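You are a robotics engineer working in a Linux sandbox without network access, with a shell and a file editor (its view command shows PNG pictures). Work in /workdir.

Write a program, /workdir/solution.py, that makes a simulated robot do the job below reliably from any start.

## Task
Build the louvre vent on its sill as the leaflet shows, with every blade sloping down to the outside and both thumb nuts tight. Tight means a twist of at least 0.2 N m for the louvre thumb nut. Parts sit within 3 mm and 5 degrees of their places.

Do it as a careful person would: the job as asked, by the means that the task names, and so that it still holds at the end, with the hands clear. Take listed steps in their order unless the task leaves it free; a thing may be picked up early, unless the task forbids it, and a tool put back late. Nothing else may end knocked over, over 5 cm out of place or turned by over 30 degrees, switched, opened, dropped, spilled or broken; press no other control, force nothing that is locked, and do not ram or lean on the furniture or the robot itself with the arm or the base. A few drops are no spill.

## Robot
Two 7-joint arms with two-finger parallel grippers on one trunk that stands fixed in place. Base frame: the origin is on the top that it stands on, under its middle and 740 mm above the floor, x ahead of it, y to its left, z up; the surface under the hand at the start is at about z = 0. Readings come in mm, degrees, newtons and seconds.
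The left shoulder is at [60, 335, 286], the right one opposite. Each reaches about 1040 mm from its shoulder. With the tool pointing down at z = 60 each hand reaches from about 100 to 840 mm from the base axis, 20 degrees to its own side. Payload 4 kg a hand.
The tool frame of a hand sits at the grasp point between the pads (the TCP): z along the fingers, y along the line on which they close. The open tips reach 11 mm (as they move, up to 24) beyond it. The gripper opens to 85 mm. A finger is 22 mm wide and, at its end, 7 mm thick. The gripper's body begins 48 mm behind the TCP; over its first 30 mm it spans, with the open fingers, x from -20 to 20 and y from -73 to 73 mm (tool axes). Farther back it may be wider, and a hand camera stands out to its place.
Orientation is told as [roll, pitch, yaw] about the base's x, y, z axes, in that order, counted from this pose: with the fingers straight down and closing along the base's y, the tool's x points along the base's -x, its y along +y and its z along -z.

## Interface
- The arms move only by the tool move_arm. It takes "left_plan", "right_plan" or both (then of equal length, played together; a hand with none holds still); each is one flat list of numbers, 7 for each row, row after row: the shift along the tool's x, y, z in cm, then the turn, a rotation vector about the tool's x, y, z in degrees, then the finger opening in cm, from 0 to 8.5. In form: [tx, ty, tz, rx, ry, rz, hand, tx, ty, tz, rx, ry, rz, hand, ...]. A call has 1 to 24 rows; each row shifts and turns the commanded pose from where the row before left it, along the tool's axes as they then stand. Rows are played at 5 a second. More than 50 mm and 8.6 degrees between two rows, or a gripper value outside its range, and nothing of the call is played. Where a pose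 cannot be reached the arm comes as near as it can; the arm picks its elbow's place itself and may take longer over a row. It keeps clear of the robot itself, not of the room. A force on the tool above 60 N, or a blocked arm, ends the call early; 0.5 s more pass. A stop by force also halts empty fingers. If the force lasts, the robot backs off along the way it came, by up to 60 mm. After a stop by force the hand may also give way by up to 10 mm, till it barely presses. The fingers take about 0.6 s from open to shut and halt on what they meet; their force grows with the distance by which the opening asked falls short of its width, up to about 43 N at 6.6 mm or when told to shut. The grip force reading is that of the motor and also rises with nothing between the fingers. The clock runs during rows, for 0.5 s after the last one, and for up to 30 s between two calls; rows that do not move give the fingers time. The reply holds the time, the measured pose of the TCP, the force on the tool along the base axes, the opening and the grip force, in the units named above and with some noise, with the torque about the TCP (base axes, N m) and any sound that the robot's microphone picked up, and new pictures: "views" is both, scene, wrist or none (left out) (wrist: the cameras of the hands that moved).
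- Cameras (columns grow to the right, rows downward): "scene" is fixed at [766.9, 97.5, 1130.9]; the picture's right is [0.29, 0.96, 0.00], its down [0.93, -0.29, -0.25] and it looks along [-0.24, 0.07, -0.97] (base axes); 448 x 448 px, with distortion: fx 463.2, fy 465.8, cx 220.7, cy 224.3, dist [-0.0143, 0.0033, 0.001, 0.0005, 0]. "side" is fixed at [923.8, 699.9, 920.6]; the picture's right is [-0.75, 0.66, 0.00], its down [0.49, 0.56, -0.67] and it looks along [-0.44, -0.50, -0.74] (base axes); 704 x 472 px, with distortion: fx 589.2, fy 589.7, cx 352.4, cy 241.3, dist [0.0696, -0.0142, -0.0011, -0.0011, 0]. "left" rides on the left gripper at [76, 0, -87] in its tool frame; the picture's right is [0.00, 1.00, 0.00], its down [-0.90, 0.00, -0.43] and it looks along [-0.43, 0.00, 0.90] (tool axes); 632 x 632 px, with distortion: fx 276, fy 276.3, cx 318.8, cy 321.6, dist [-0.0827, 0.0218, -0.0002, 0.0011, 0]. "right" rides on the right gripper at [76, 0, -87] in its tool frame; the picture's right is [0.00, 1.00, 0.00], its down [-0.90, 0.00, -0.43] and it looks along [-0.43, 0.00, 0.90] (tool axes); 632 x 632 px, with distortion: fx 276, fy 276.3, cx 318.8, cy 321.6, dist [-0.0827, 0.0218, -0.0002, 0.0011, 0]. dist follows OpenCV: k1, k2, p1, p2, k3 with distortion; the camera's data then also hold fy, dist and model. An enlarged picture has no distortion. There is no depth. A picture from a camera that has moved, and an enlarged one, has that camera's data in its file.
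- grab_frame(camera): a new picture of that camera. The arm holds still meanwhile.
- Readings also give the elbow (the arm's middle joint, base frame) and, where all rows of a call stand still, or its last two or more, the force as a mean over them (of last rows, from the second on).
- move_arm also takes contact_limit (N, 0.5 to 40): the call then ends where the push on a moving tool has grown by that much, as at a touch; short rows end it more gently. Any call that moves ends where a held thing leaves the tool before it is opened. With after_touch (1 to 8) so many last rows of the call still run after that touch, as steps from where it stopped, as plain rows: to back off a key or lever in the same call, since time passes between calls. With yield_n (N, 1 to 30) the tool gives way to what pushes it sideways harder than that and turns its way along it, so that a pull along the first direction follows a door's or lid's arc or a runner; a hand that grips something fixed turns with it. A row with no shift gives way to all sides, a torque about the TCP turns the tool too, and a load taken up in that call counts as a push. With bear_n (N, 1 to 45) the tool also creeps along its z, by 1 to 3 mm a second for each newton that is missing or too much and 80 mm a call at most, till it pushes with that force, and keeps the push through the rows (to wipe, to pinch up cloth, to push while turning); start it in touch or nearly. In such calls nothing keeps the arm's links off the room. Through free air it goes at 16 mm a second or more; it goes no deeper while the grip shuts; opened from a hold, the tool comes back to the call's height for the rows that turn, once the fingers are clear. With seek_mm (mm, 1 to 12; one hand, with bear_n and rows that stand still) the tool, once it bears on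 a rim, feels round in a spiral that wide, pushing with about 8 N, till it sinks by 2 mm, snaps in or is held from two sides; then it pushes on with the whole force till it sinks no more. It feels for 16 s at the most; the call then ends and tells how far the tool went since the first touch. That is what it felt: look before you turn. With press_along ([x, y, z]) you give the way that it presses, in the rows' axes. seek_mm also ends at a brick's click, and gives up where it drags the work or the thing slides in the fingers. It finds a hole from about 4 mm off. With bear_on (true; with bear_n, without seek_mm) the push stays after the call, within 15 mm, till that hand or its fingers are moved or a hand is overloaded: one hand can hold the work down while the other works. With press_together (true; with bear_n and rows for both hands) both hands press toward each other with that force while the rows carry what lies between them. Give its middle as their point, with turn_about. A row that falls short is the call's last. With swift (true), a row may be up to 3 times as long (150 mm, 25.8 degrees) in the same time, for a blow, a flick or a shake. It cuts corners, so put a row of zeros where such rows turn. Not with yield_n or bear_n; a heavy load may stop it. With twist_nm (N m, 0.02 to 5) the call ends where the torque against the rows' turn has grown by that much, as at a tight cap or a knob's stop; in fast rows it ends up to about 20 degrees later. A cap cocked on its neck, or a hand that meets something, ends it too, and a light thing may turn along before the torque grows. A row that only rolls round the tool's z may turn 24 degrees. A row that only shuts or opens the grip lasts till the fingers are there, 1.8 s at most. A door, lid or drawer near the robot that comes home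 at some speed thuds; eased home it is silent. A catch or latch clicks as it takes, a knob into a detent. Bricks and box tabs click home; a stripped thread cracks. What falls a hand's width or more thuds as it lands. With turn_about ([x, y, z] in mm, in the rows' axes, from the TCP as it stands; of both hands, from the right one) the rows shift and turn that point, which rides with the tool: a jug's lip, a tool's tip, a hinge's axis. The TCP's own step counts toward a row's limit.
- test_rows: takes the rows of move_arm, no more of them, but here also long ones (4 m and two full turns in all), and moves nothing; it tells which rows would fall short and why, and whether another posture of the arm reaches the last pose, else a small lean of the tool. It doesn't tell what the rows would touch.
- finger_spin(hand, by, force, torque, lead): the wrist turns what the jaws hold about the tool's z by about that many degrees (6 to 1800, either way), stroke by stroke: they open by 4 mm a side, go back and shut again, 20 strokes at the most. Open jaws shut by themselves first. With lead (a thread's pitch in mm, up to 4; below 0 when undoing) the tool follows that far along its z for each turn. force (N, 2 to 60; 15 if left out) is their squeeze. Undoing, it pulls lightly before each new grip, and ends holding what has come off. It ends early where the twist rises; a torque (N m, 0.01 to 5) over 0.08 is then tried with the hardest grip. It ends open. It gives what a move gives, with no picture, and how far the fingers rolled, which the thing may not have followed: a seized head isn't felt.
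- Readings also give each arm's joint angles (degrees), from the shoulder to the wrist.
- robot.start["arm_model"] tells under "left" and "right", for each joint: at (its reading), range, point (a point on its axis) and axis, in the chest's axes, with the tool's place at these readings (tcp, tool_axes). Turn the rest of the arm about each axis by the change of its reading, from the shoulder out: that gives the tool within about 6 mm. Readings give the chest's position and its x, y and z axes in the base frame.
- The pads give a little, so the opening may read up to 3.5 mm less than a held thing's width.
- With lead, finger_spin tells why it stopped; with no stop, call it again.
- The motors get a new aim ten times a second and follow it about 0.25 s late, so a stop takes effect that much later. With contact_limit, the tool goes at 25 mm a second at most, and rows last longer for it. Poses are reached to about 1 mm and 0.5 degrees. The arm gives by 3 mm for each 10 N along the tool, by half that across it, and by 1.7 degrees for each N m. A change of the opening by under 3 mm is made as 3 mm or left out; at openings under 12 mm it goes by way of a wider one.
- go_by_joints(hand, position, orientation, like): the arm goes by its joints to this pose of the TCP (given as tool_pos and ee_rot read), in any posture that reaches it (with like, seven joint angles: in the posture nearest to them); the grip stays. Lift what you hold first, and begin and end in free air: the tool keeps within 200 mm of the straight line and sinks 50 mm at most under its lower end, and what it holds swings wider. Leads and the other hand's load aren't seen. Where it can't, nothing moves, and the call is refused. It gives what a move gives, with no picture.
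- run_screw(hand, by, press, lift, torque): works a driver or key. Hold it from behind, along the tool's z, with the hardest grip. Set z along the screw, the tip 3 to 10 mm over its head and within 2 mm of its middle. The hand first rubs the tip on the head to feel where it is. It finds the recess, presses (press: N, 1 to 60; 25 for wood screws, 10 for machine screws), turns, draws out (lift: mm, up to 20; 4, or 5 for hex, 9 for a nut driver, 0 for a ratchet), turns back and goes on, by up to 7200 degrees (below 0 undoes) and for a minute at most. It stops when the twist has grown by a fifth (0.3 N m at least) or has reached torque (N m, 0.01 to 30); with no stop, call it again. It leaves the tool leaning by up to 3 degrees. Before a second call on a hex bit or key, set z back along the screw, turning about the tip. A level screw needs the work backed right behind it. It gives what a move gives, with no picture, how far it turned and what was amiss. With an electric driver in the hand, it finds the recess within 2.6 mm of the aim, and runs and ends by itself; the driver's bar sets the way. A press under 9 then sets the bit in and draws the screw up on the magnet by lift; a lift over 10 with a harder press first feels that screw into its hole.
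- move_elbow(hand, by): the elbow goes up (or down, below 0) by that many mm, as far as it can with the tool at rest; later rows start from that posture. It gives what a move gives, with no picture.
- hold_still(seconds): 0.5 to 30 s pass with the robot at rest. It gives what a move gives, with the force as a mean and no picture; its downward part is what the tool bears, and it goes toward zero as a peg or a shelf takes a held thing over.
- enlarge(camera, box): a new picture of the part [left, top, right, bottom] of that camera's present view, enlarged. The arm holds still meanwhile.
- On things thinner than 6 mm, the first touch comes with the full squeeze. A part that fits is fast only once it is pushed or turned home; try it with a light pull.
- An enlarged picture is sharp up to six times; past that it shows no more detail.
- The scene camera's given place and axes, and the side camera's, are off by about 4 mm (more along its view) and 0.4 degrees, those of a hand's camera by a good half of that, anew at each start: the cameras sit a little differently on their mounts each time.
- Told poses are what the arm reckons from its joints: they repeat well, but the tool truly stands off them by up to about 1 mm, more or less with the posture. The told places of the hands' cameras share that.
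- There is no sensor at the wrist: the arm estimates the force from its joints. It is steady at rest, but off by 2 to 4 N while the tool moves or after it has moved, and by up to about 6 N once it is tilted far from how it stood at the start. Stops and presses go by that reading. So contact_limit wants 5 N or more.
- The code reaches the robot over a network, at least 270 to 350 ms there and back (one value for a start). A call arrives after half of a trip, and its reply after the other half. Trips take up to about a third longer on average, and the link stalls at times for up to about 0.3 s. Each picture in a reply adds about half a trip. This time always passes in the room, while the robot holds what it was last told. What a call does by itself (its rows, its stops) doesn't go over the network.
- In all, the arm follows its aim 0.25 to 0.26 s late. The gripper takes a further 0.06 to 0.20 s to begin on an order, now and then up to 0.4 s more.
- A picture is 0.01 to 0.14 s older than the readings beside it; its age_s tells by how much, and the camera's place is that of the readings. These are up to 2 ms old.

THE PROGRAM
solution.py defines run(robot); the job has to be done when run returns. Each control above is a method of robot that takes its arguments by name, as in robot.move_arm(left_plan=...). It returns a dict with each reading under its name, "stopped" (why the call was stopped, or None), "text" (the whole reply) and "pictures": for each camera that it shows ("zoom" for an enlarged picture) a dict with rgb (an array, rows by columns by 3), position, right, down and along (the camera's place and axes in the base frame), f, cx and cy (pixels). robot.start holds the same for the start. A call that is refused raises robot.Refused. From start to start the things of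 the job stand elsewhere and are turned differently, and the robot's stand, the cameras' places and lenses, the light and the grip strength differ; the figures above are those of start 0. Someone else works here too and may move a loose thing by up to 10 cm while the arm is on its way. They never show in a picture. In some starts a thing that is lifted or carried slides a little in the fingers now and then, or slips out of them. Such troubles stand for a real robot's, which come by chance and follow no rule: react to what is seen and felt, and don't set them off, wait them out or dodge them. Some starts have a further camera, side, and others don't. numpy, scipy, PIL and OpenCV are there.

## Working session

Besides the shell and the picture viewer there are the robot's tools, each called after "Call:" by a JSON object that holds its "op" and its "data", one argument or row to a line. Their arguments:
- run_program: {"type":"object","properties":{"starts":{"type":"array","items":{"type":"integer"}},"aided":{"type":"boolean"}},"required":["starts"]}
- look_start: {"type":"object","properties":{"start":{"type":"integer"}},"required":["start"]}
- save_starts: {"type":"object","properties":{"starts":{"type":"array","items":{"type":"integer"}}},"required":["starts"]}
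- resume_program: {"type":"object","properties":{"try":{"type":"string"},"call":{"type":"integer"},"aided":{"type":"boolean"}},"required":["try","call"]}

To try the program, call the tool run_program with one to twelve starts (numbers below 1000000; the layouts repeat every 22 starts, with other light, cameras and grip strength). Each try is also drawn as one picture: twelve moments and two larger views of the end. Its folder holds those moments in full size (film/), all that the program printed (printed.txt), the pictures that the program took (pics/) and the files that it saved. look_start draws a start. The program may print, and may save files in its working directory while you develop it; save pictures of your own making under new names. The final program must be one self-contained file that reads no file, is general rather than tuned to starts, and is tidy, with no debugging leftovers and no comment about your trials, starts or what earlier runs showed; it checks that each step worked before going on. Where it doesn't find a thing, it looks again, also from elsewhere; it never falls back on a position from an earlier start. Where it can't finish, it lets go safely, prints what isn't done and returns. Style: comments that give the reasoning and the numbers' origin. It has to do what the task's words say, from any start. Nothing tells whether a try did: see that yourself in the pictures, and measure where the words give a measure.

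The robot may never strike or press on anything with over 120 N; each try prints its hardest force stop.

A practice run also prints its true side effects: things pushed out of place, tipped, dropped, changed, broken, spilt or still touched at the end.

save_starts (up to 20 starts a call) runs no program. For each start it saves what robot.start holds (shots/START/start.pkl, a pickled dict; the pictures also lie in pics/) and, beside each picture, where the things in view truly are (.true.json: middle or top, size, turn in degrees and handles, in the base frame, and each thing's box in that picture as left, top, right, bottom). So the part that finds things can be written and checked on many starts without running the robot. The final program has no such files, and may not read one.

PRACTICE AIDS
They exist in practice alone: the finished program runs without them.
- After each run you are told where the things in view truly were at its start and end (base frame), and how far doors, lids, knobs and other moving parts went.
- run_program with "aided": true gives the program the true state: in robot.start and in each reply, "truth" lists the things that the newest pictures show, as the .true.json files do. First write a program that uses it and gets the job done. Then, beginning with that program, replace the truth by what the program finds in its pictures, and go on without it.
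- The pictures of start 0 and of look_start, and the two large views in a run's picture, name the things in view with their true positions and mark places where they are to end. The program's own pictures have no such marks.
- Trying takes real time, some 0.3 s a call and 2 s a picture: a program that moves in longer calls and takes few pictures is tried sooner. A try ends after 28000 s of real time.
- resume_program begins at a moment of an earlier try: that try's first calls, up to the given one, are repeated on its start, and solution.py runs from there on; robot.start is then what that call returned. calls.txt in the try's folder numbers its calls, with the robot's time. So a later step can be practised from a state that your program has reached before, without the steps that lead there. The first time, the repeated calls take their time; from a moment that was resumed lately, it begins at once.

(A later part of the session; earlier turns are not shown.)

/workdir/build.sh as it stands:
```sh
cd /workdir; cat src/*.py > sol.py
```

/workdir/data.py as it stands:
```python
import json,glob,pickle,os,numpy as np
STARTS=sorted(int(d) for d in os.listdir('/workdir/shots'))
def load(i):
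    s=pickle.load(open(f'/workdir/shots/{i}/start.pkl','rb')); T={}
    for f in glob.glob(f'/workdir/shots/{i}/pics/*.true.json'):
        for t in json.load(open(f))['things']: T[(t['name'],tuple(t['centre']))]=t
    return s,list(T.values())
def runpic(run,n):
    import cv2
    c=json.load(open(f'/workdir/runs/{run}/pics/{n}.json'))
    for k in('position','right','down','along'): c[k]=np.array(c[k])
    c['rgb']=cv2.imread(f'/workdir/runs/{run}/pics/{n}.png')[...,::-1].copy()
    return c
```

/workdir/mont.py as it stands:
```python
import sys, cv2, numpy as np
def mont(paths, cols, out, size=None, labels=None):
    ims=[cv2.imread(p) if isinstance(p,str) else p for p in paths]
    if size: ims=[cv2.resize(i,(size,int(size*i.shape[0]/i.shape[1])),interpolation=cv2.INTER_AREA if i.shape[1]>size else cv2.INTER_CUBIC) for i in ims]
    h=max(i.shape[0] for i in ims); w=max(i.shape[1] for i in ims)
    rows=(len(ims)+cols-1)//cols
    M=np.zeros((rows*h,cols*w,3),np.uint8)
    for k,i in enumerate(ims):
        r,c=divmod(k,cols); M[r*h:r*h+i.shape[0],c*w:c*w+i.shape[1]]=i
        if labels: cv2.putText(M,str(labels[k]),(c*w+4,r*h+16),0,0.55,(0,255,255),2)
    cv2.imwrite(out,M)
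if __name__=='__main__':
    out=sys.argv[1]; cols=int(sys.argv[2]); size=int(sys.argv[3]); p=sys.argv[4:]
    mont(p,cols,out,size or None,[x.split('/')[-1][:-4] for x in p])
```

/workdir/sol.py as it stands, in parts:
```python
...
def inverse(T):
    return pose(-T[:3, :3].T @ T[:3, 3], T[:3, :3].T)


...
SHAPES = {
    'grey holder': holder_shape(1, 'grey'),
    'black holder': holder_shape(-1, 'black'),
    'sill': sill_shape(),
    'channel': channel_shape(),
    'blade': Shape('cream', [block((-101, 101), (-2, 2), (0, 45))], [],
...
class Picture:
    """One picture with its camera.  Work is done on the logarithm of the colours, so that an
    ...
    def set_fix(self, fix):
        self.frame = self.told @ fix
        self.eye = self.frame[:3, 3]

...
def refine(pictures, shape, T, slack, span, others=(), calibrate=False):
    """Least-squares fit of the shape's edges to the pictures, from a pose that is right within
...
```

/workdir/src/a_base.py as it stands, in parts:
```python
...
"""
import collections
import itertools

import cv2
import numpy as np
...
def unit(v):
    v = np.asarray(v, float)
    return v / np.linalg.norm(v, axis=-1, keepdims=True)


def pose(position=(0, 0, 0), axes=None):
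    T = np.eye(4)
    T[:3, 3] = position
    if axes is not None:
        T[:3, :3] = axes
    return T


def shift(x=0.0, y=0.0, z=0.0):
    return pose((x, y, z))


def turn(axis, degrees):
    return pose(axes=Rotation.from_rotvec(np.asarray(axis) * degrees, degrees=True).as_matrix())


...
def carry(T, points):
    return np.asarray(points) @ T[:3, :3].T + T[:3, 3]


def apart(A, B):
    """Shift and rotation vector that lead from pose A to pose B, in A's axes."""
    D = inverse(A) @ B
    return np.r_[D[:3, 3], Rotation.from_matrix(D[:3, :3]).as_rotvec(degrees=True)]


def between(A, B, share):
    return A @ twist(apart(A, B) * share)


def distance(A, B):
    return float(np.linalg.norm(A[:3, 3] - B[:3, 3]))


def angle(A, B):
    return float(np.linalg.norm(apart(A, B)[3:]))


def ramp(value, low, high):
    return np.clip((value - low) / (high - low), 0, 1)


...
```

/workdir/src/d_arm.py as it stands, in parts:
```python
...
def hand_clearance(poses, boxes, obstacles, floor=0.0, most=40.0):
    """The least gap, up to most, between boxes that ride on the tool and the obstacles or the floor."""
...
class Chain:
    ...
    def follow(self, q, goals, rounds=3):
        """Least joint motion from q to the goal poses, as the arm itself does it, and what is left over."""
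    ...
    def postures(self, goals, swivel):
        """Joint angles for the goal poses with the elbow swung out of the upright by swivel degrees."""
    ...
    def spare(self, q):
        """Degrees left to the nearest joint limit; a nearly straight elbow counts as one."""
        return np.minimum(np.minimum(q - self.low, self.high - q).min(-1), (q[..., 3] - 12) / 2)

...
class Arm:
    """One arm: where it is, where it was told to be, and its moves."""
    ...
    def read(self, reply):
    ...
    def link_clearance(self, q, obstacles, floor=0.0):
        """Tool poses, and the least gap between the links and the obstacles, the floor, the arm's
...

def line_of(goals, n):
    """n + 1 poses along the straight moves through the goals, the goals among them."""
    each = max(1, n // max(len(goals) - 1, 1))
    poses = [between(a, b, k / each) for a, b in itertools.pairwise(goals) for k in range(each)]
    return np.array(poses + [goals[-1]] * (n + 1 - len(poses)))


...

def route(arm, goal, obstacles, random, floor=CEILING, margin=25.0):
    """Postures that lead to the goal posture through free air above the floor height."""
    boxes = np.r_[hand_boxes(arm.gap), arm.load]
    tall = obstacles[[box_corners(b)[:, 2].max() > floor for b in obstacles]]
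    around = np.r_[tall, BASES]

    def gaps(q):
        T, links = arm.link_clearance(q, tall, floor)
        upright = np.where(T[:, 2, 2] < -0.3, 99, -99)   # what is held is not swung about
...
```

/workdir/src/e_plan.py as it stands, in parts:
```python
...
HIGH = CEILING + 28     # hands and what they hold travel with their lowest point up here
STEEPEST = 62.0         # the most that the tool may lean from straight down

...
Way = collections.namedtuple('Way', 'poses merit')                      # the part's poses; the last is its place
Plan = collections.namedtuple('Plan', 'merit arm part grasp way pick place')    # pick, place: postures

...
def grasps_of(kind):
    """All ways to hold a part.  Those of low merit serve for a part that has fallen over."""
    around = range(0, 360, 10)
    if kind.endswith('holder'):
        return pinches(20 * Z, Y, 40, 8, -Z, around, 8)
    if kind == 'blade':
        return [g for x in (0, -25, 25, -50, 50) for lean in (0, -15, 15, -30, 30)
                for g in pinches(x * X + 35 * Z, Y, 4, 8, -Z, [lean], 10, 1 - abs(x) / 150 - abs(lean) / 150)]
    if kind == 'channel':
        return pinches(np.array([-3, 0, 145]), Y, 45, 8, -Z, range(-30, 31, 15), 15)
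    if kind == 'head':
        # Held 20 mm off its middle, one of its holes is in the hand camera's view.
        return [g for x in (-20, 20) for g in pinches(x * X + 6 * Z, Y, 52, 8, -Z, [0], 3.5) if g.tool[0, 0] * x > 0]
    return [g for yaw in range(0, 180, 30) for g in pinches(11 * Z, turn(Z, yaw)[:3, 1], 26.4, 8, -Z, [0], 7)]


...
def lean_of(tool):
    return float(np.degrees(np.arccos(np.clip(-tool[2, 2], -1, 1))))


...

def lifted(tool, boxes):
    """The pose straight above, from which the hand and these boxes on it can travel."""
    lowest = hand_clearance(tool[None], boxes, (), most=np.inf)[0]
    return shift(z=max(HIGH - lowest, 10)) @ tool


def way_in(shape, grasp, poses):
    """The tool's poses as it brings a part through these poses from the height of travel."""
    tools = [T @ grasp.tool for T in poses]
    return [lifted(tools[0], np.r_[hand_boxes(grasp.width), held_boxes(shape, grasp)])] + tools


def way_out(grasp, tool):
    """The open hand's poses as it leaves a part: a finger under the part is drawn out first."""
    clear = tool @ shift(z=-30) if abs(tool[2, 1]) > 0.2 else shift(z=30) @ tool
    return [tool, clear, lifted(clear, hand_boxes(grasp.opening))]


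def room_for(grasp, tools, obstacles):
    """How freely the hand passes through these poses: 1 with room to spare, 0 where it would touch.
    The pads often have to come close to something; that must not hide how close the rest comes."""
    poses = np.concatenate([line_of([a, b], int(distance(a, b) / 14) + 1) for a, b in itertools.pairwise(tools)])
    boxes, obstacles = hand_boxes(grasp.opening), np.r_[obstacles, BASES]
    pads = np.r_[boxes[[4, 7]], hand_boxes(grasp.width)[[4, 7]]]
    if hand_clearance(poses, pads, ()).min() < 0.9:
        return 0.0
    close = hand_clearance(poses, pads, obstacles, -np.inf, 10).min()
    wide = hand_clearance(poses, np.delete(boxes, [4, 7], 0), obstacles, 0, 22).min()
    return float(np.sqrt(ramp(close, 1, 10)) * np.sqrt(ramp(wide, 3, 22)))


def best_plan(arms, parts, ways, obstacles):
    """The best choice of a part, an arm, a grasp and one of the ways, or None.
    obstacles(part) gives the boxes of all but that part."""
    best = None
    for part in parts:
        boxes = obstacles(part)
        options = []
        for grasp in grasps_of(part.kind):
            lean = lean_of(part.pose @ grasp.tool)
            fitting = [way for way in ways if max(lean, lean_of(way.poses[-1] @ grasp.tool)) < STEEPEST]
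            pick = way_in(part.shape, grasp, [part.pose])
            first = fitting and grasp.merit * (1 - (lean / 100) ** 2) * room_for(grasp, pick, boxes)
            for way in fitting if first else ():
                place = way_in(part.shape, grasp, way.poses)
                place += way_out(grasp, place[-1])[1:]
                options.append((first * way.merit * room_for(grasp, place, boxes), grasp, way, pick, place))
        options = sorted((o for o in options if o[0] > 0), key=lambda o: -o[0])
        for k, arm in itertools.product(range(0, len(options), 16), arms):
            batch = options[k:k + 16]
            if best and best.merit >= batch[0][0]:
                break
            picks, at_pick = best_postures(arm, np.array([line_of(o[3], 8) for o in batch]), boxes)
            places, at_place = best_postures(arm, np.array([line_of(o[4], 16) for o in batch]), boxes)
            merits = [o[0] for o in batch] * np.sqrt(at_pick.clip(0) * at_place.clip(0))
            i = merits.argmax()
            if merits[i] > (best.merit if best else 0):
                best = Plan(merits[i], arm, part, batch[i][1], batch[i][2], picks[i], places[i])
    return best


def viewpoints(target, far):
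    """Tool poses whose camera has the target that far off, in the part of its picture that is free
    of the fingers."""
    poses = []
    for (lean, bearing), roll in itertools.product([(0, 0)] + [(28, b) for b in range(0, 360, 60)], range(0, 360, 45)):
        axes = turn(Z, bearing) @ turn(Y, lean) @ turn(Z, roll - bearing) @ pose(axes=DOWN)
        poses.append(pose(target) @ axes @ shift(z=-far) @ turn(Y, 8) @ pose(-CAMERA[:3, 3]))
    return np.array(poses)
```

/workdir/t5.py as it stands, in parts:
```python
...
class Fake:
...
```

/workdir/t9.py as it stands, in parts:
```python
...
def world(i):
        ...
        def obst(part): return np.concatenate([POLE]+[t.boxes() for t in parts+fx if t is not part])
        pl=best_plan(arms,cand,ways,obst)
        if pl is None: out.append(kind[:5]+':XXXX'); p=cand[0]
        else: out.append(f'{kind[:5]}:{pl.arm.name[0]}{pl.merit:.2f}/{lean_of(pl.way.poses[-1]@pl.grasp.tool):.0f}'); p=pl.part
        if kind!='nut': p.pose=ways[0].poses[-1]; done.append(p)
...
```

```bash
cd /workdir && python3 - <<'EOF'
s=open('/workdir/src/e_plan.py').read()
a=s.index('def lifted('); b=s.index('def way_in(')
s=s[:a]+'''def lifted(tool, boxes):
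    """The pose straight above, from which the hand and these boxes on it can travel.  Far from
    both shoulders the hand leans back up there, or the arm would be too short."""
    toward = SHOULDER * [1, np.sign(tool[1, 3]), 1] - tool[:3, 3]
    for lean in range(0, 31, 5):
        T = pose(tool[:3, 3], turn(unit(np.cross(Z, toward)), lean)[:3, :3] @ tool[:3, :3])
        T = shift(z=max(HIGH - hand_clearance(T[None], boxes, (), most=np.inf)[0], 10)) @ T
        if np.linalg.norm(carry(T, -WRIST * Z) - toward - tool[:3, 3]) < WRIST_REACH:
            break
    return T


'''+s[b:]
a=s.index('def best_plan('); b=s.index('def viewpoints(')
s=s[:a]+'''def plans(arms, kind, starts, ways, obstacles):
    """The choices of an arm, a start pose, a grasp and a way that bring a part to its place, best
    first.  Each check can only lower a choice's merit, so only the leading choice is checked on."""
    shape, grasps = SHAPES[kind], grasps_of(kind)

    @functools.cache
    def path(g, s=None, w=None):
        tools = way_in(shape, grasps[g], [starts[s]] if w is None else ways[w].poses)
        return tools if w is None else tools + way_out(grasps[g], tools[-1])[1:]

    @functools.cache
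    def room(g, **end):
        return room_for(grasps[g], path(g, **end), obstacles)

    @functools.cache
    def posture(a, g, **end):
        return best_posture(arms[a], path(g, **end), obstacles)

    choices = []
    for g, grasp in enumerate(grasps):
        leans = [[lean_of(T @ grasp.tool) for T in poses] for poses in (starts, [way.poses[-1] for way in ways])]
        for (s, first), (w, last) in itertools.product(*([(k, v) for k, v in enumerate(x) if v < STEEPEST] for x in leans)):
            choices += [(-grasp.merit * ways[w].merit * (1 - (first / 100) ** 2), 0, a, s, g, w) for a in range(len(arms))]
    heapq.heapify(choices)
    while choices:
        merit, checked, a, s, g, w = heapq.heappop(choices)
        if checked == 4:
            yield Plan(-merit, arms[a], starts[s], grasps[g], ways[w], posture(a, g, s=s)[0], posture(a, g, w=w)[0])
            continue
        end = {'w': w} if checked % 2 else {'s': s}
        factor = room(g, **end) if checked < 2 else np.sqrt(max(posture(a, g, **end)[1], 0))
        if factor > 0:
            heapq.heappush(choices, (merit * factor, checked + 1, a, s, g, w))


'''+s[b:]
s=s.replace("'merit arm part grasp way pick place'","'merit arm start grasp way pick place'")
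s=s.replace("around = range(0, 360, 10)","around = range(0, 360, 5)")
s=s.replace("""    poses = np.concatenate([line_of([a, b], int(distance(a, b) / 14) + 1) for a, b in itertools.pairwise(tools)])
""","""    poses = line_of(tools, 14)
""")
s=s.replace("np.sqrt(ramp(close, 1, 10)) * np.sqrt(ramp(wide, 3, 22))","np.sqrt(ramp(close, 1, 8) * ramp(wide, 4, 22))")
s=s.replace("STEEPEST = 62.0 ","SHOULDER = np.array([60.0, 335, 286])\nWRIST = 287.0           # from the TCP back to the wrist joint\nWRIST_REACH = 685.0     # from the shoulder, with the elbow still bent by 40 degrees\nSTEEPEST = 62.0 ")
open('/workdir/src/e_plan.py','w').write(s)

s=open('/workdir/src/d_arm.py').read()
a=s.index('def line_of('); b=s.index('def route(')
s=s[:a]+'''def line_of(goals, step):
    """Poses along the straight moves through the goals, at most step apart."""
    lines = [(a, b, int(max(distance(a, b) / step, angle(a, b) / 8)) + 1) for a, b in itertools.pairwise(goals)]
    return np.array([between(a, b, k / n) for a, b, n in lines for k in range(n)] + [goals[-1]])


def posture_merit(arm, q, miss, obstacles):
    """1 with 20 degrees left at every joint and 30 mm round the links; 0 or less will not do."""
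    gap = arm.link_clearance(q, obstacles)[1]
    return np.min([(arm.chain.spare(q) - 4) / 16, (gap - 6) / 24, np.where(miss < 1, 1, -1)], 0).clip(None, 1)


def best_posture(arm, tools, obstacles):
    """The posture in which to begin the straight moves through these tool poses, and its merit."""
    swivel = np.array([0.0, -15, 15, -30, 30, -50, 50])
    first, miss = arm.chain.postures(np.tile(tools[0], (len(swivel), 1, 1)), swivel)
    q, merit = first, posture_merit(arm, first, miss, obstacles)
    for T in line_of(tools, 35)[1:]:
        if merit.max() <= 0:
            break
        was = q
        q, miss = arm.chain.follow(q, np.tile(T, (len(q), 1, 1)), 2)
        # Joints that have to swing far for a short step are near a singular posture.
        merit = np.min([merit, posture_merit(arm, q, miss, obstacles), (45 - np.abs(q - was).max(1)) / 30], 0)
    merit *= 1 - np.abs(swivel) / 400
    return first[merit.argmax()], merit.max()


'''+s[b:]
open('/workdir/src/d_arm.py','w').write(s)
s=open('/workdir/src/a_base.py').read()
s=s.replace("import collections\n","import collections\nimport functools\nimport heapq\n")
open('/workdir/src/a_base.py','w').write(s)
s=open('/workdir/t9.py').read()
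s=s.replace("pl=best_plan(arms,cand,ways,obst)","pls=[(next(plans(arms,kind,[p.pose],ways,obst(p)),None),p) for p in cand]; pl,pp=max(pls,key=lambda x:x[0].merit if x[0] else 0)").replace("p=pl.part","p=pp")
open('/workdir/t9.py','w').write(s)
EOF
sh build.sh; python3 -c "
from t9 import *
s,S,parts,fx=world(0); a=Arm(Fake(s),'left').chain; print(a.upper,a.fore,a.hand,a.shoulder)"
export OMP_NUM_THREADS=1; python3 t9.py 0 1 2 3 4 5 6 7 8 9 10 > o1.txt & python3 t9.py 11 12 13 14 15 16 17 18 19 20 21 > o2.txt; wait; cat o1.txt o2.txt | sed 's/grey /g/g;s/black/k/g;s/blade/b/g;s/chann/c/g'
```

```text
420.74524297754886 314.32526175052385 309.49999156152717 [ 60. 330. 286.]
0 g:l0.39/40 k:l0.15/25 b:r0.34/25 g:l0.38/40 k:l0.08/25 b:r0.41/35 g:l0.58/40 k:XXXX b:r0.32/38 g:l0.57/10 k:l0.86/25 b:l0.39/38 c:l0.33/0 c:l0.24/0 head:l0.91/0 nut:l0.53/0 nut:r0.65/0 32
1 g:r0.40/40 k:r0.39/40 b:l0.63/35 g:r0.17/35 k:l0.47/45 b:l0.63/35 g:r0.65/45 k:l0.51/40 b:l0.63/35 g:r0.84/0 k:r0.24/35 b:XXXX c:r0.33/0 c:r0.32/0 head:r1.00/0 nut:r0.54/0 nut:r0.54/0 16
2 g:r0.21/35 k:l0.15/25 b:l0.67/35 g:r0.45/35 k:l0.49/40 b:l0.67/35 g:r0.40/35 k:r0.29/30 b:l0.67/35 g:r0.86/25 k:r0.86/25 b:XXXX c:r0.33/0 c:r0.29/0 head:r0.72/0 nut:r0.61/0 nut:r0.61/0 15
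3 g:r0.12/25 k:r0.13/25 b:l0.63/35 g:r0.30/45 k:r0.27/40 b:l0.63/35 g:r0.64/40 k:l0.35/25 b:l0.63/35 g:r0.84/0 k:r0.41/25 b:l0.67/35 c:l0.33/0 c:r0.32/0 head:r0.62/0 nut:r0.65/0 nut:r0.65/0 17
4 g:r0.33/35 k:r0.35/35 b:l0.65/35 g:r0.26/30 k:l0.43/45 b:l0.65/35 g:r0.43/45 k:r0.18/35 b:l0.65/35 g:r0.86/25 k:r0.84/0 b:l0.69/35 c:l0.33/0 c:r0.33/0 head:r0.72/0 nut:r0.65/0 nut:r0.65/0 17
5 g:r0.35/40 k:l0.38/35 b:l0.62/35 g:r0.32/35 k:l0.35/40 b:l0.62/35 g:r0.38/30 k:l0.41/40 b:l0.62/35 g:r0.85/20 k:r0.56/0 b:l0.58/35 c:r0.33/0 c:r0.28/0 head:r0.96/0 nut:r0.65/0 nut:r0.65/0 18
6 g:l0.38/50 k:l0.13/35 b:r0.50/35 g:l0.61/40 k:XXXX b:r0.57/35 g:l0.35/40 k:XXXX b:r0.57/35 g:l0.86/25 k:l0.84/0 b:r0.60/35 c:l0.31/0 c:l0.16/15 head:l1.00/0 nut:l0.61/0 nut:l0.61/0 18
7 g:r0.29/35 k:r0.31/35 b:r0.49/35 g:r0.28/30 k:r0.25/30 b:r0.56/35 g:r0.63/40 k:r0.20/25 b:r0.56/35 g:l0.74/30 k:l0.57/0 b:r0.52/35 c:l0.33/0 c:l0.13/15 head:l1.00/0 nut:XXXX nut:XXXX 17
8 g:r0.36/35 k:r0.57/40 b:l0.63/35 g:r0.60/40 k:l0.56/40 b:l0.63/35 g:r0.42/30 k:l0.49/40 b:l0.63/35 g:r0.86/25 k:r0.84/0 b:l0.66/35 c:l0.33/0 c:r0.33/0 head:r1.00/0 nut:r0.55/0 nut:r0.55/0 15
9 g:r0.26/35 k:l0.22/35 b:l0.65/35 g:r0.18/40 k:r0.13/30 b:l0.65/35 g:r0.58/45 k:r0.65/50 b:l0.65/35 g:r0.85/20 k:XXXX b:l0.69/35 c:r0.33/0 c:r0.26/0 head:r1.00/0 nut:r0.54/0 nut:r0.54/0 13
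10 g:r0.38/40 k:r0.50/40 b:l0.65/35 g:r0.32/30 k:l0.28/35 b:l0.65/35 g:XXXX k:r0.65/45 b:l0.65/35 g:r0.85/20 k:XXXX b:l0.35/35 c:r0.33/0 c:r0.33/0 head:r0.26/0 nut:r0.54/0 nut:r0.54/0 12
11 g:l0.61/45 k:l0.15/25 b:r0.30/35 g:l0.46/40 k:l0.17/30 b:r0.34/38 g:l0.63/40 k:r0.50/35 b:r0.32/38 g:l0.85/20 k:r0.86/25 b:l0.37/38 c:l0.32/0 c:l0.14/30 head:l1.00/0 nut:l0.27/0 nut:r0.65/0 33
12 g:l0.42/35 k:l0.24/40 b:r0.36/38 g:l0.47/45 k:r0.32/30 b:r0.34/38 g:l0.59/40 k:r0.15/40 b:r0.27/47 g:l0.84/0 k:XXXX b:l0.40/38 c:l0.31/0 c:l0.29/0 head:l1.00/0 nut:XXXX nut:r0.65/0 30
13 g:r0.21/35 k:l0.32/40 b:l0.63/35 g:r0.22/30 k:l0.40/40 b:l0.63/35 g:r0.36/25 k:r0.64/40 b:l0.63/35 g:r0.85/20 k:XXXX b:l0.60/35 c:r0.33/0 c:r0.26/0 head:r0.73/0 nut:r0.58/0 nut:r0.58/0 16
14 g:r0.11/25 k:l0.21/35 b:l0.71/35 g:r0.07/25 k:r0.19/30 b:l0.71/35 g:r0.56/45 k:r0.65/45 b:l0.71/35 g:r0.82/15 k:XXXX b:l0.30/35 c:r0.33/0 c:r0.33/0 head:r0.98/0 nut:r0.63/0 nut:r0.63/0 12
15 g:r0.38/40 k:l0.50/40 b:l0.65/35 g:r0.47/35 k:r0.28/30 b:l0.65/35 g:r0.13/25 k:r0.31/30 b:l0.65/35 g:XXXX k:r0.57/25 b:l0.30/35 c:r0.33/0 c:r0.33/0 head:r0.98/0 nut:r0.57/0 nut:r0.57/0 14
16 g:r0.21/35 k:l0.45/40 b:l0.63/35 g:r0.18/30 k:l0.42/40 b:l0.63/35 g:r0.54/35 k:r0.38/30 b:l0.63/35 g:r0.85/20 k:r0.75/20 b:l0.64/35 c:r0.33/0 c:r0.33/0 head:r0.98/0 nut:r0.57/0 nut:r0.57/0 15
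17 g:r0.29/40 k:l0.19/35 b:l0.66/35 g:r0.39/40 k:l0.36/40 b:l0.66/35 g:r0.32/25 k:r0.03/25 b:l0.66/35 g:r0.86/25 k:r0.85/20 b:l0.70/35 c:l0.33/0 c:r0.31/0 head:r0.98/0 nut:r0.56/0 nut:r0.56/0 15
18 g:r0.49/40 k:r0.20/35 b:l0.63/35 g:r0.32/35 k:l0.04/25 b:l0.64/35 g:r0.64/40 k:r0.38/30 b:l0.64/35 g:r0.19/5 k:r0.08/40 b:l0.37/35 c:r0.33/0 c:r0.31/0 head:r0.55/0 nut:r0.65/0 nut:r0.65/0 15
19 g:r0.13/25 k:l0.36/40 b:l0.64/35 g:r0.47/40 k:r0.37/35 b:l0.64/35 g:r0.20/40 k:l0.55/40 b:l0.64/35 g:r0.86/25 k:l0.86/25 b:l0.67/35 c:r0.33/0 c:r0.28/0 head:r1.00/0 nut:r0.56/0 nut:r0.56/0 14
20 g:r0.15/25 k:l0.14/25 b:l0.62/35 g:r0.42/40 k:r0.32/30 b:l0.62/35 g:r0.65/45 k:r0.39/30 b:l0.62/35 g:r0.86/25 k:r0.52/10 b:l0.66/35 c:r0.33/0 c:r0.31/0 head:XXXX nut:r0.53/0 nut:r0.53/0 14
21 g:r0.21/35 k:r0.54/40 b:l0.65/35 g:r0.23/30 k:l0.15/30 b:l0.65/35 g:r0.58/40 k:r0.26/35 b:l0.65/35 g:l0.32/20 k:XXXX b:l0.68/35 c:r0.33/0 c:r0.33/0 head:r1.00/0 nut:r0.53/0 nut:r0.53/0 13
```

```bash
cd /workdir && python3 mont.py v/a.png 3 500 runs/007_start0/pics/0*_zoom.png; sed -i 's/^WRIST = 287.0 /WRIST = 309.5 /' src/e_plan.py; sed -i 's/^SHOULDER = np.array(\[60.0, 335, 286\])/SHOULDER = np.array([60.0, 330, 286])/' src/e_plan.py
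```

```text
(no output)
```

View /workdir/v/a.png

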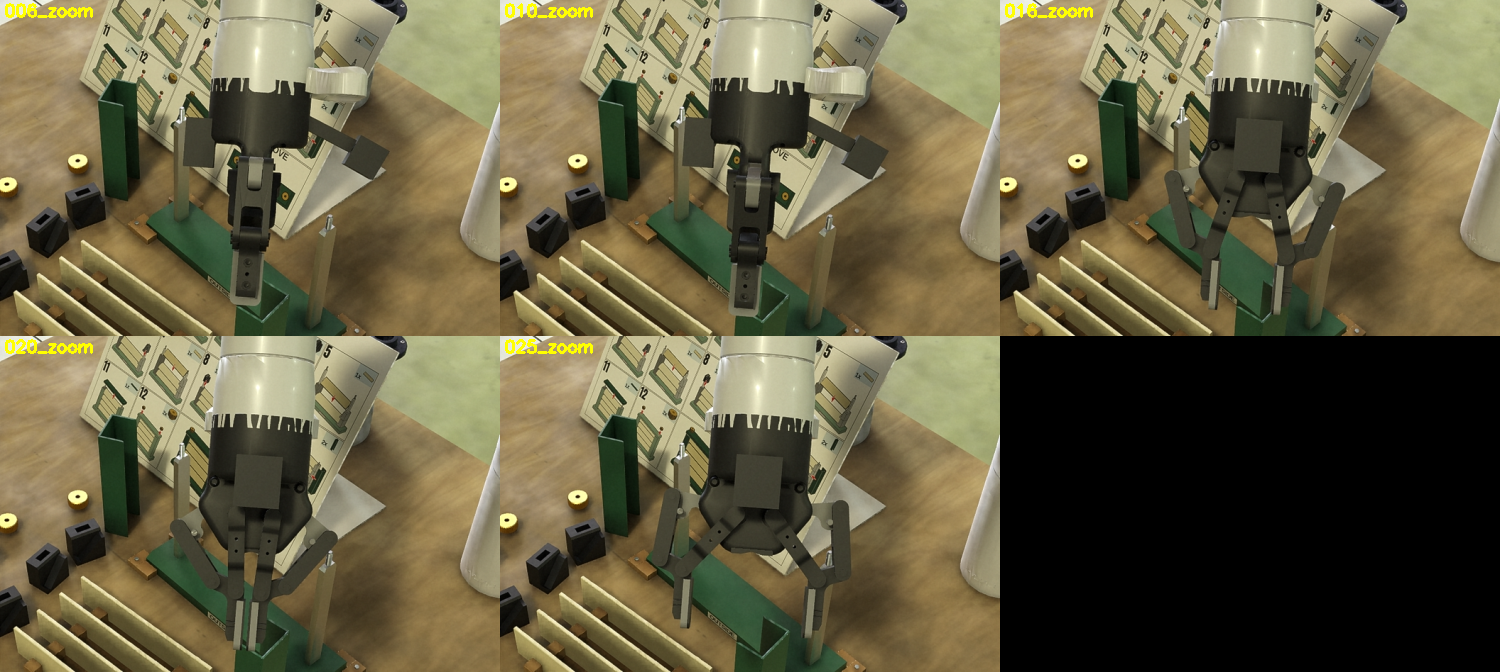

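```bash
cd /workdir && python3 - <<'EOF'
from t9 import *
np.set_printoptions(precision=2)
for i in (0,1,5,9,100,107):
    s,_=load(i)
    for h in('left','right'):
        a=Arm(Fake(s),h); p=Picture(s['pictures'][h]); print(i,h,apart(CAMERA,inverse(a.tool)@p.told),p.focal,p.size,s[h+'_tool_pos'],s[h+'_ee_rot'])
print(s['pictures']['left'].keys(), s['pictures']['left']['position'], s['pictures']['left']['along'])
zs=[min(load(i)[0][h+'_tool_pos'][2] for h in('left','right')) for i in range(22)]; print(zs)
EOF
head -12 runs/007_start0/calls.txt
```

```text
0 left [-1.1   0.5   0.57  0.01 -0.08  0.04] [276.  276.3] [632 632] [417.5, 191.8, 324.2] [0.0, 0.0, 0.0]
0 right [-0.7   0.18  0.31  0.02 -0.1   0.07] [276.  276.3] [632 632] [368.7, -75.3, 357.4] [0.0, 0.0, 0.0]
1 left [-0.8  -0.31  0.18  0.17  0.07 -0.07] [276.  276.3] [632 632] [542.8, 26.8, 294.0] [0.0, 0.0, 0.0]
1 right [-0.4  -0.4  -0.08  0.16  0.04 -0.03] [276.  276.3] [632 632] [417.0, -348.8, 308.4] [0.0, 0.0, 0.0]
5 left [ 1.15  0.5   0.57  0.08 -0.04 -0.15] [276.  276.3] [632 632] [459.6, 26.5, 359.9] [-0.1, 0.0, 0.0]
5 right [ 0.8   0.97  0.87  0.17 -0.02 -0.05] [276.  276.3] [632 632] [375.3, -264.7, 335.2] [0.0, -0.1, 0.0]
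9 left [-0.03 -0.58 -0.17  0.19  0.07 -0.05] [276.  276.3] [632 632] [452.0, 81.7, 328.2] [0.0, 0.0, -0.1]
9 right [-0.1  -0.45  0.01  0.1   0.06 -0.  ] [276.  276.3] [632 632] [419.1, -345.8, 289.6] [0.0, 0.0, 0.0]
100 left [ 1.28  0.21  0.14  0.18 -0.01 -0.01] [276.  276.3] [632 632] [373.4, 268.6, 324.5] [0.1, 0.1, 0.1]
100 right [ 0.83  0.28  0.58  0.15 -0.03  0.05] [276.  276.3] [632 632] [368.2, -78.1, 332.7] [0.0, 0.0, 0.1]
107 left [-0.3  -0.54 -0.04  0.16 -0.01 -0.02] [276.  276.3] [632 632] [366.2, 86.2, 330.4] [0.0, 0.0, 0.0]
107 right [ 0.   -0.61  0.23  0.15 -0.03  0.07] [276.  276.3] [632 632] [467.4, -277.8, 276.5] [0.0, -0.1, 0.0]
dict_keys(['position', 'right', 'down', 'along', 'f', 'cx', 'cy', 'fy', 'dist', 'model', 'age_s', 'rgb']) [289.7  85.9 417.2] [ 0.43 -0.   -0.9 ]
[324.2, 294.0, 271.5, 345.5, 293.7, 335.2, 263.2, 340.2, 272.8, 289.6, 313.2, 326.9, 269.7, 259.1, 294.3, 286.0, 341.6, 348.4, 347.1, 265.4, 252.2, 285.7]
1 1.9 s move_arm
2 4.3 s move_arm
3 5.3 s move_arm
4 6.3 s move_arm
5 6.6 s enlarge
6 8.2 s move_arm
7 9.2 s move_arm
8 10.3 s move_arm
9 10.6 s enlarge
10 14.0 s move_arm
11 15.0 s move_arm
12 16.0 s move_arm
```

```bash
cd /workdir && cat runs/005_start0/pics/004_left.json; echo; python3 - <<'EOF'
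from data import *; from sol import *
import re,glob
np.set_printoptions(precision=2,suppress=True)
for run in('005_start0','006_start0'):
    tools=[]
    for l in open(f'runs/{run}/printed.txt'):
        m=re.findall(r'\[([^\]]*)\]',l)
        if l.startswith('left ->'):
            p=eval(m[1]); r=eval(m[2]); tools.append(pose(p,Rotation.from_euler('xyz',r,degrees=True).as_matrix()@DOWN))
    for f in sorted(glob.glob(f'runs/{run}/pics/*left.json')):
        p=Picture(runpic(run,f.split('/')[-1][:-5]))
        d=[apart(CAMERA,inverse(T)@p.told) for T in tools]; k=np.argmin([np.abs(x).sum() for x in d]); print(f[-13:],d[k])
EOF
```

```text
{"position": [524.3, 436.6, 245.8], "right": [0.0012, 1.0, -0.0009], "down": [0.9017, -0.0008, 0.4323], "along": [0.4323, -0.0013, -0.9017], "f": 276.0, "cx": 318.8, "cy": 321.6, "fy": 276.3, "dist": [-0.0827, 0.0218, -0.0002, 0.0011, 0], "model": "radial", "age_s": 0.101}
000_left.json [-49.48  24.83  -5.64   0.21   0.01   0.08]
004_left.json [-1.    0.51  0.21  0.08 -0.08  0.04]
006_left.json [-0.77  0.45  0.36  0.07 -0.09 -0.01]
009_left.json [-0.66 -0.   -0.28  0.09 -0.15 -0.04]
011_left.json [-0.16 -0.01 -0.68  0.2  -0.12  0.01]
014_left.json [ 0.08 -0.19 -0.79  0.23 -0.1   0.06]
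018_left.json [-1.05  0.26  0.39  0.03 -0.09  0.03]
020_left.json [-0.96  0.55  0.33  0.   -0.13 -0.02]
023_left.json [-0.08  0.56  1.23  0.03 -0.1   0.05]
025_left.json [-0.1   0.35  1.23  0.08 -0.04  0.1 ]
000_left.json [122.16   2.4    8.39  -0.02  -8.85  17.9 ]
002_left.json [-1.02  0.51  0.43  0.01 -0.12  0.07]
004_left.json [-1.36  0.61  0.48  0.08 -0.07  0.09]
007_left.json [-0.39 -0.56 -0.67  0.12 -0.11  0.03]
009_left.json [-0.57 -0.61  0.    0.16 -0.1   0.08]
012_left.json [-0.25 -0.28 -0.68  0.16 -0.1  -0.  ]
014_left.json [-1.    0.13  0.41  0.07 -0.07  0.11]
017_left.json [-0.55 -0.74  0.2   0.17 -0.13  0.04]
019_left.json [-0.72 -0.46  0.04  0.11 -0.11  0.02]
022_left.json [-0.57 -0.21 -0.22  0.11 -0.13 -0.01]
```

```bash
cd /workdir && cat > t11.py <<'EOF'
from data import *; from sol import *
import re,glob
np.set_printoptions(precision=2,suppress=True,linewidth=160)
alltools=[]
for run in('005_start0','006_start0'):
    for l in open(f'runs/{run}/printed.txt'):
        m=re.findall(r'\[([^\]]*)\]',l)
        if l.startswith('left ->'):
            p=eval(m[1]); r=eval(m[2]); alltools.append((pose(p,Rotation.from_euler('xyz',r,degrees=True).as_matrix()@DOWN),r,m[0],eval(m[4])))
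def near(p): return min(alltools,key=lambda t:np.abs(apart(CAMERA,inverse(t[0])@p.told)).sum())
for run in('005_start0','006_start0'):
    for f in sorted(glob.glob(f'runs/{run}/pics/*left.json'))[1:]:
        p=Picture(runpic(run,f.split('/')[-1][:-5])); T,r,cmd,q=near(p)
        print(f[-13:-5],'world',p.told[:3,3]-(T@CAMERA)[:3,3],'tool',T[:3,3],'cmd',cmd,r)
for mode in('camera','tool'):
    ps=[Picture(runpic('005_start0',n)) for n in('005_zoom','008_zoom','010_zoom','013_zoom','015_zoom')]
    if mode=='tool':
        for p in ps: p.told=near(p)[0]@CAMERA; p.set_fix(np.eye(4))
    T=shift(572,438)@turn(Z,75)@shift(5.5)
    T,sh=refine(ps,SHAPES['grey holder'],T,(5,5,2,0,0,5),5,calibrate=True); print(mode,apart(np.eye(4),T),sh,apart(ps[0].told,ps[0].frame))
    for p in ps:
        T1,s1=refine([p],SHAPES['grey holder'],T,(2,2,2,2,2,2),1); print(apart(T,T1))
EOF
python3 t11.py
```

```text
004_left world [ 0.55 -1.    0.03] tool [599.9 437.6 158.9] cmd 600.2 438.  158.  (0.0, -0.1, 0.0)
006_left world [ 0.55 -0.77  0.17] tool [527.9 437.9 152.7] cmd 527.4 438.  153.6 (-0.1, -29.9, 0.2)
009_left world [ 0.45 -0.54  0.13] tool [544.  388.5 149.1] cmd 544.  389.5 149.2 (-0.1, -34.8, 60.3)
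011_left world [ 0.16 -0.6   0.32] tool [572.3 382.1 148.6] cmd 572.  381.9 149.2 (-0.1, -35.1, 90.1)
014_left world [ 0.44 -0.65  0.23] tool [607.5 394.5 149.2] cmd 608.  395.1 149.2 (0.1, -35.0, 129.9)
018_left world [ 0.4  -1.05 -0.23] tool [398.6 240.  308.2] cmd 398.2 240.  308.  (-0.1, -0.2, 0.0)
020_left world [ 0.55 -0.96  0.32] tool [313.8 240.3 298.9] cmd 313.9 240.  299.2 (-0.1, -35.2, 0.1)
023_left world [ 0.6  -1.2   0.12] tool [330.4 307.7 287.9] cmd 331.2 307.2 287.5 (-0.1, -45.1, -60.0)
025_left world [ 0.05 -1.28 -0.08] tool [359.8 314.5 287.8] cmd 370.  317.6 287.5 (0.4, -45.1, -83.6)
002_left world [ 0.65 -1.02 -0.17] tool [323.4 284.8 333.2] cmd 323.7 285.  333.8 (-0.1, -0.1, 0.1)
004_left world [ 0.61 -1.36 -0.47] tool [461.3 285.5 308.8] cmd 461.6 285.  308.3 (-0.2, 25.0, -0.1)
007_left world [ 0.39 -0.85  0.22] tool [334.6 217.8 326.7] cmd 335.  217.6 326.9 (-0.1, -10.0, 90.1)
009_left world [ 0.57 -0.55 -0.27] tool [455.  327.6 287.6] cmd 455.  326.3 288.2 (0.0, -0.1, 90.1)
012_left world [ 0.25 -0.72  0.15] tool [455.  258.  285.8] cmd 455.  258.1 286.1 (0.1, -30.1, 90.0)
014_left world [ 0.77 -0.66 -0.39] tool [509.7 342.5 270.1] cmd 510.4 342.5 270.1 (-0.3, 20.2, 40.1)
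017_left world [ 0.32 -0.74 -0.5 ] tool [309.1 525.7 296.5] cmd 310.  526.2 296.7 (-0.3, 0.0, 70.0)
019_left world [ 0.54 -0.63 -0.23] tool [429.9 512.  199.3] cmd 431.1 511.7 198.9 (0.0, 0.1, 70.0)
022_left world [ 0.43 -0.47 -0.07] tool [393.3 407.5 175.4] cmd 393.3 408.  175.3 (0.1, -34.9, 70.2)
camera [573.94 441.74   0.37  -0.     0.    74.5 ] 0.9916829745596867 [ 2.1  -0.79  3.06  0.05 -0.21  0.08]
[-0.15 -0.05  0.21 -0.09  0.05 -0.06]
[ 0.27  0.16  0.06 -0.02 -0.15  0.  ]
[ 0.14  0.01 -0.22  0.01  0.03  0.03]
[ 0.16 -0.07 -0.11  0.03  0.1   0.  ]
[-0.11  0.06 -0.03 -0.04  0.22 -0.  ]
tool [573.03 442.5    0.22  -0.    -0.    74.93] 0.8235078277886491 [ 1.51 -1.09  3.04  0.12 -0.02 -0.19]
[ 0.01 -0.01  0.22 -0.07 -0.04 -0.1 ]
[ 0.73  0.   -0.15 -0.04 -0.1  -0.06]
[-0.27 -0.06 -0.25 -0.09  0.06  0.14]
[ 0.62  0.1  -0.21  0.04 -0.07  0.08]
[-0.25 -0.22  0.3   0.01  0.04 -0.01]
```

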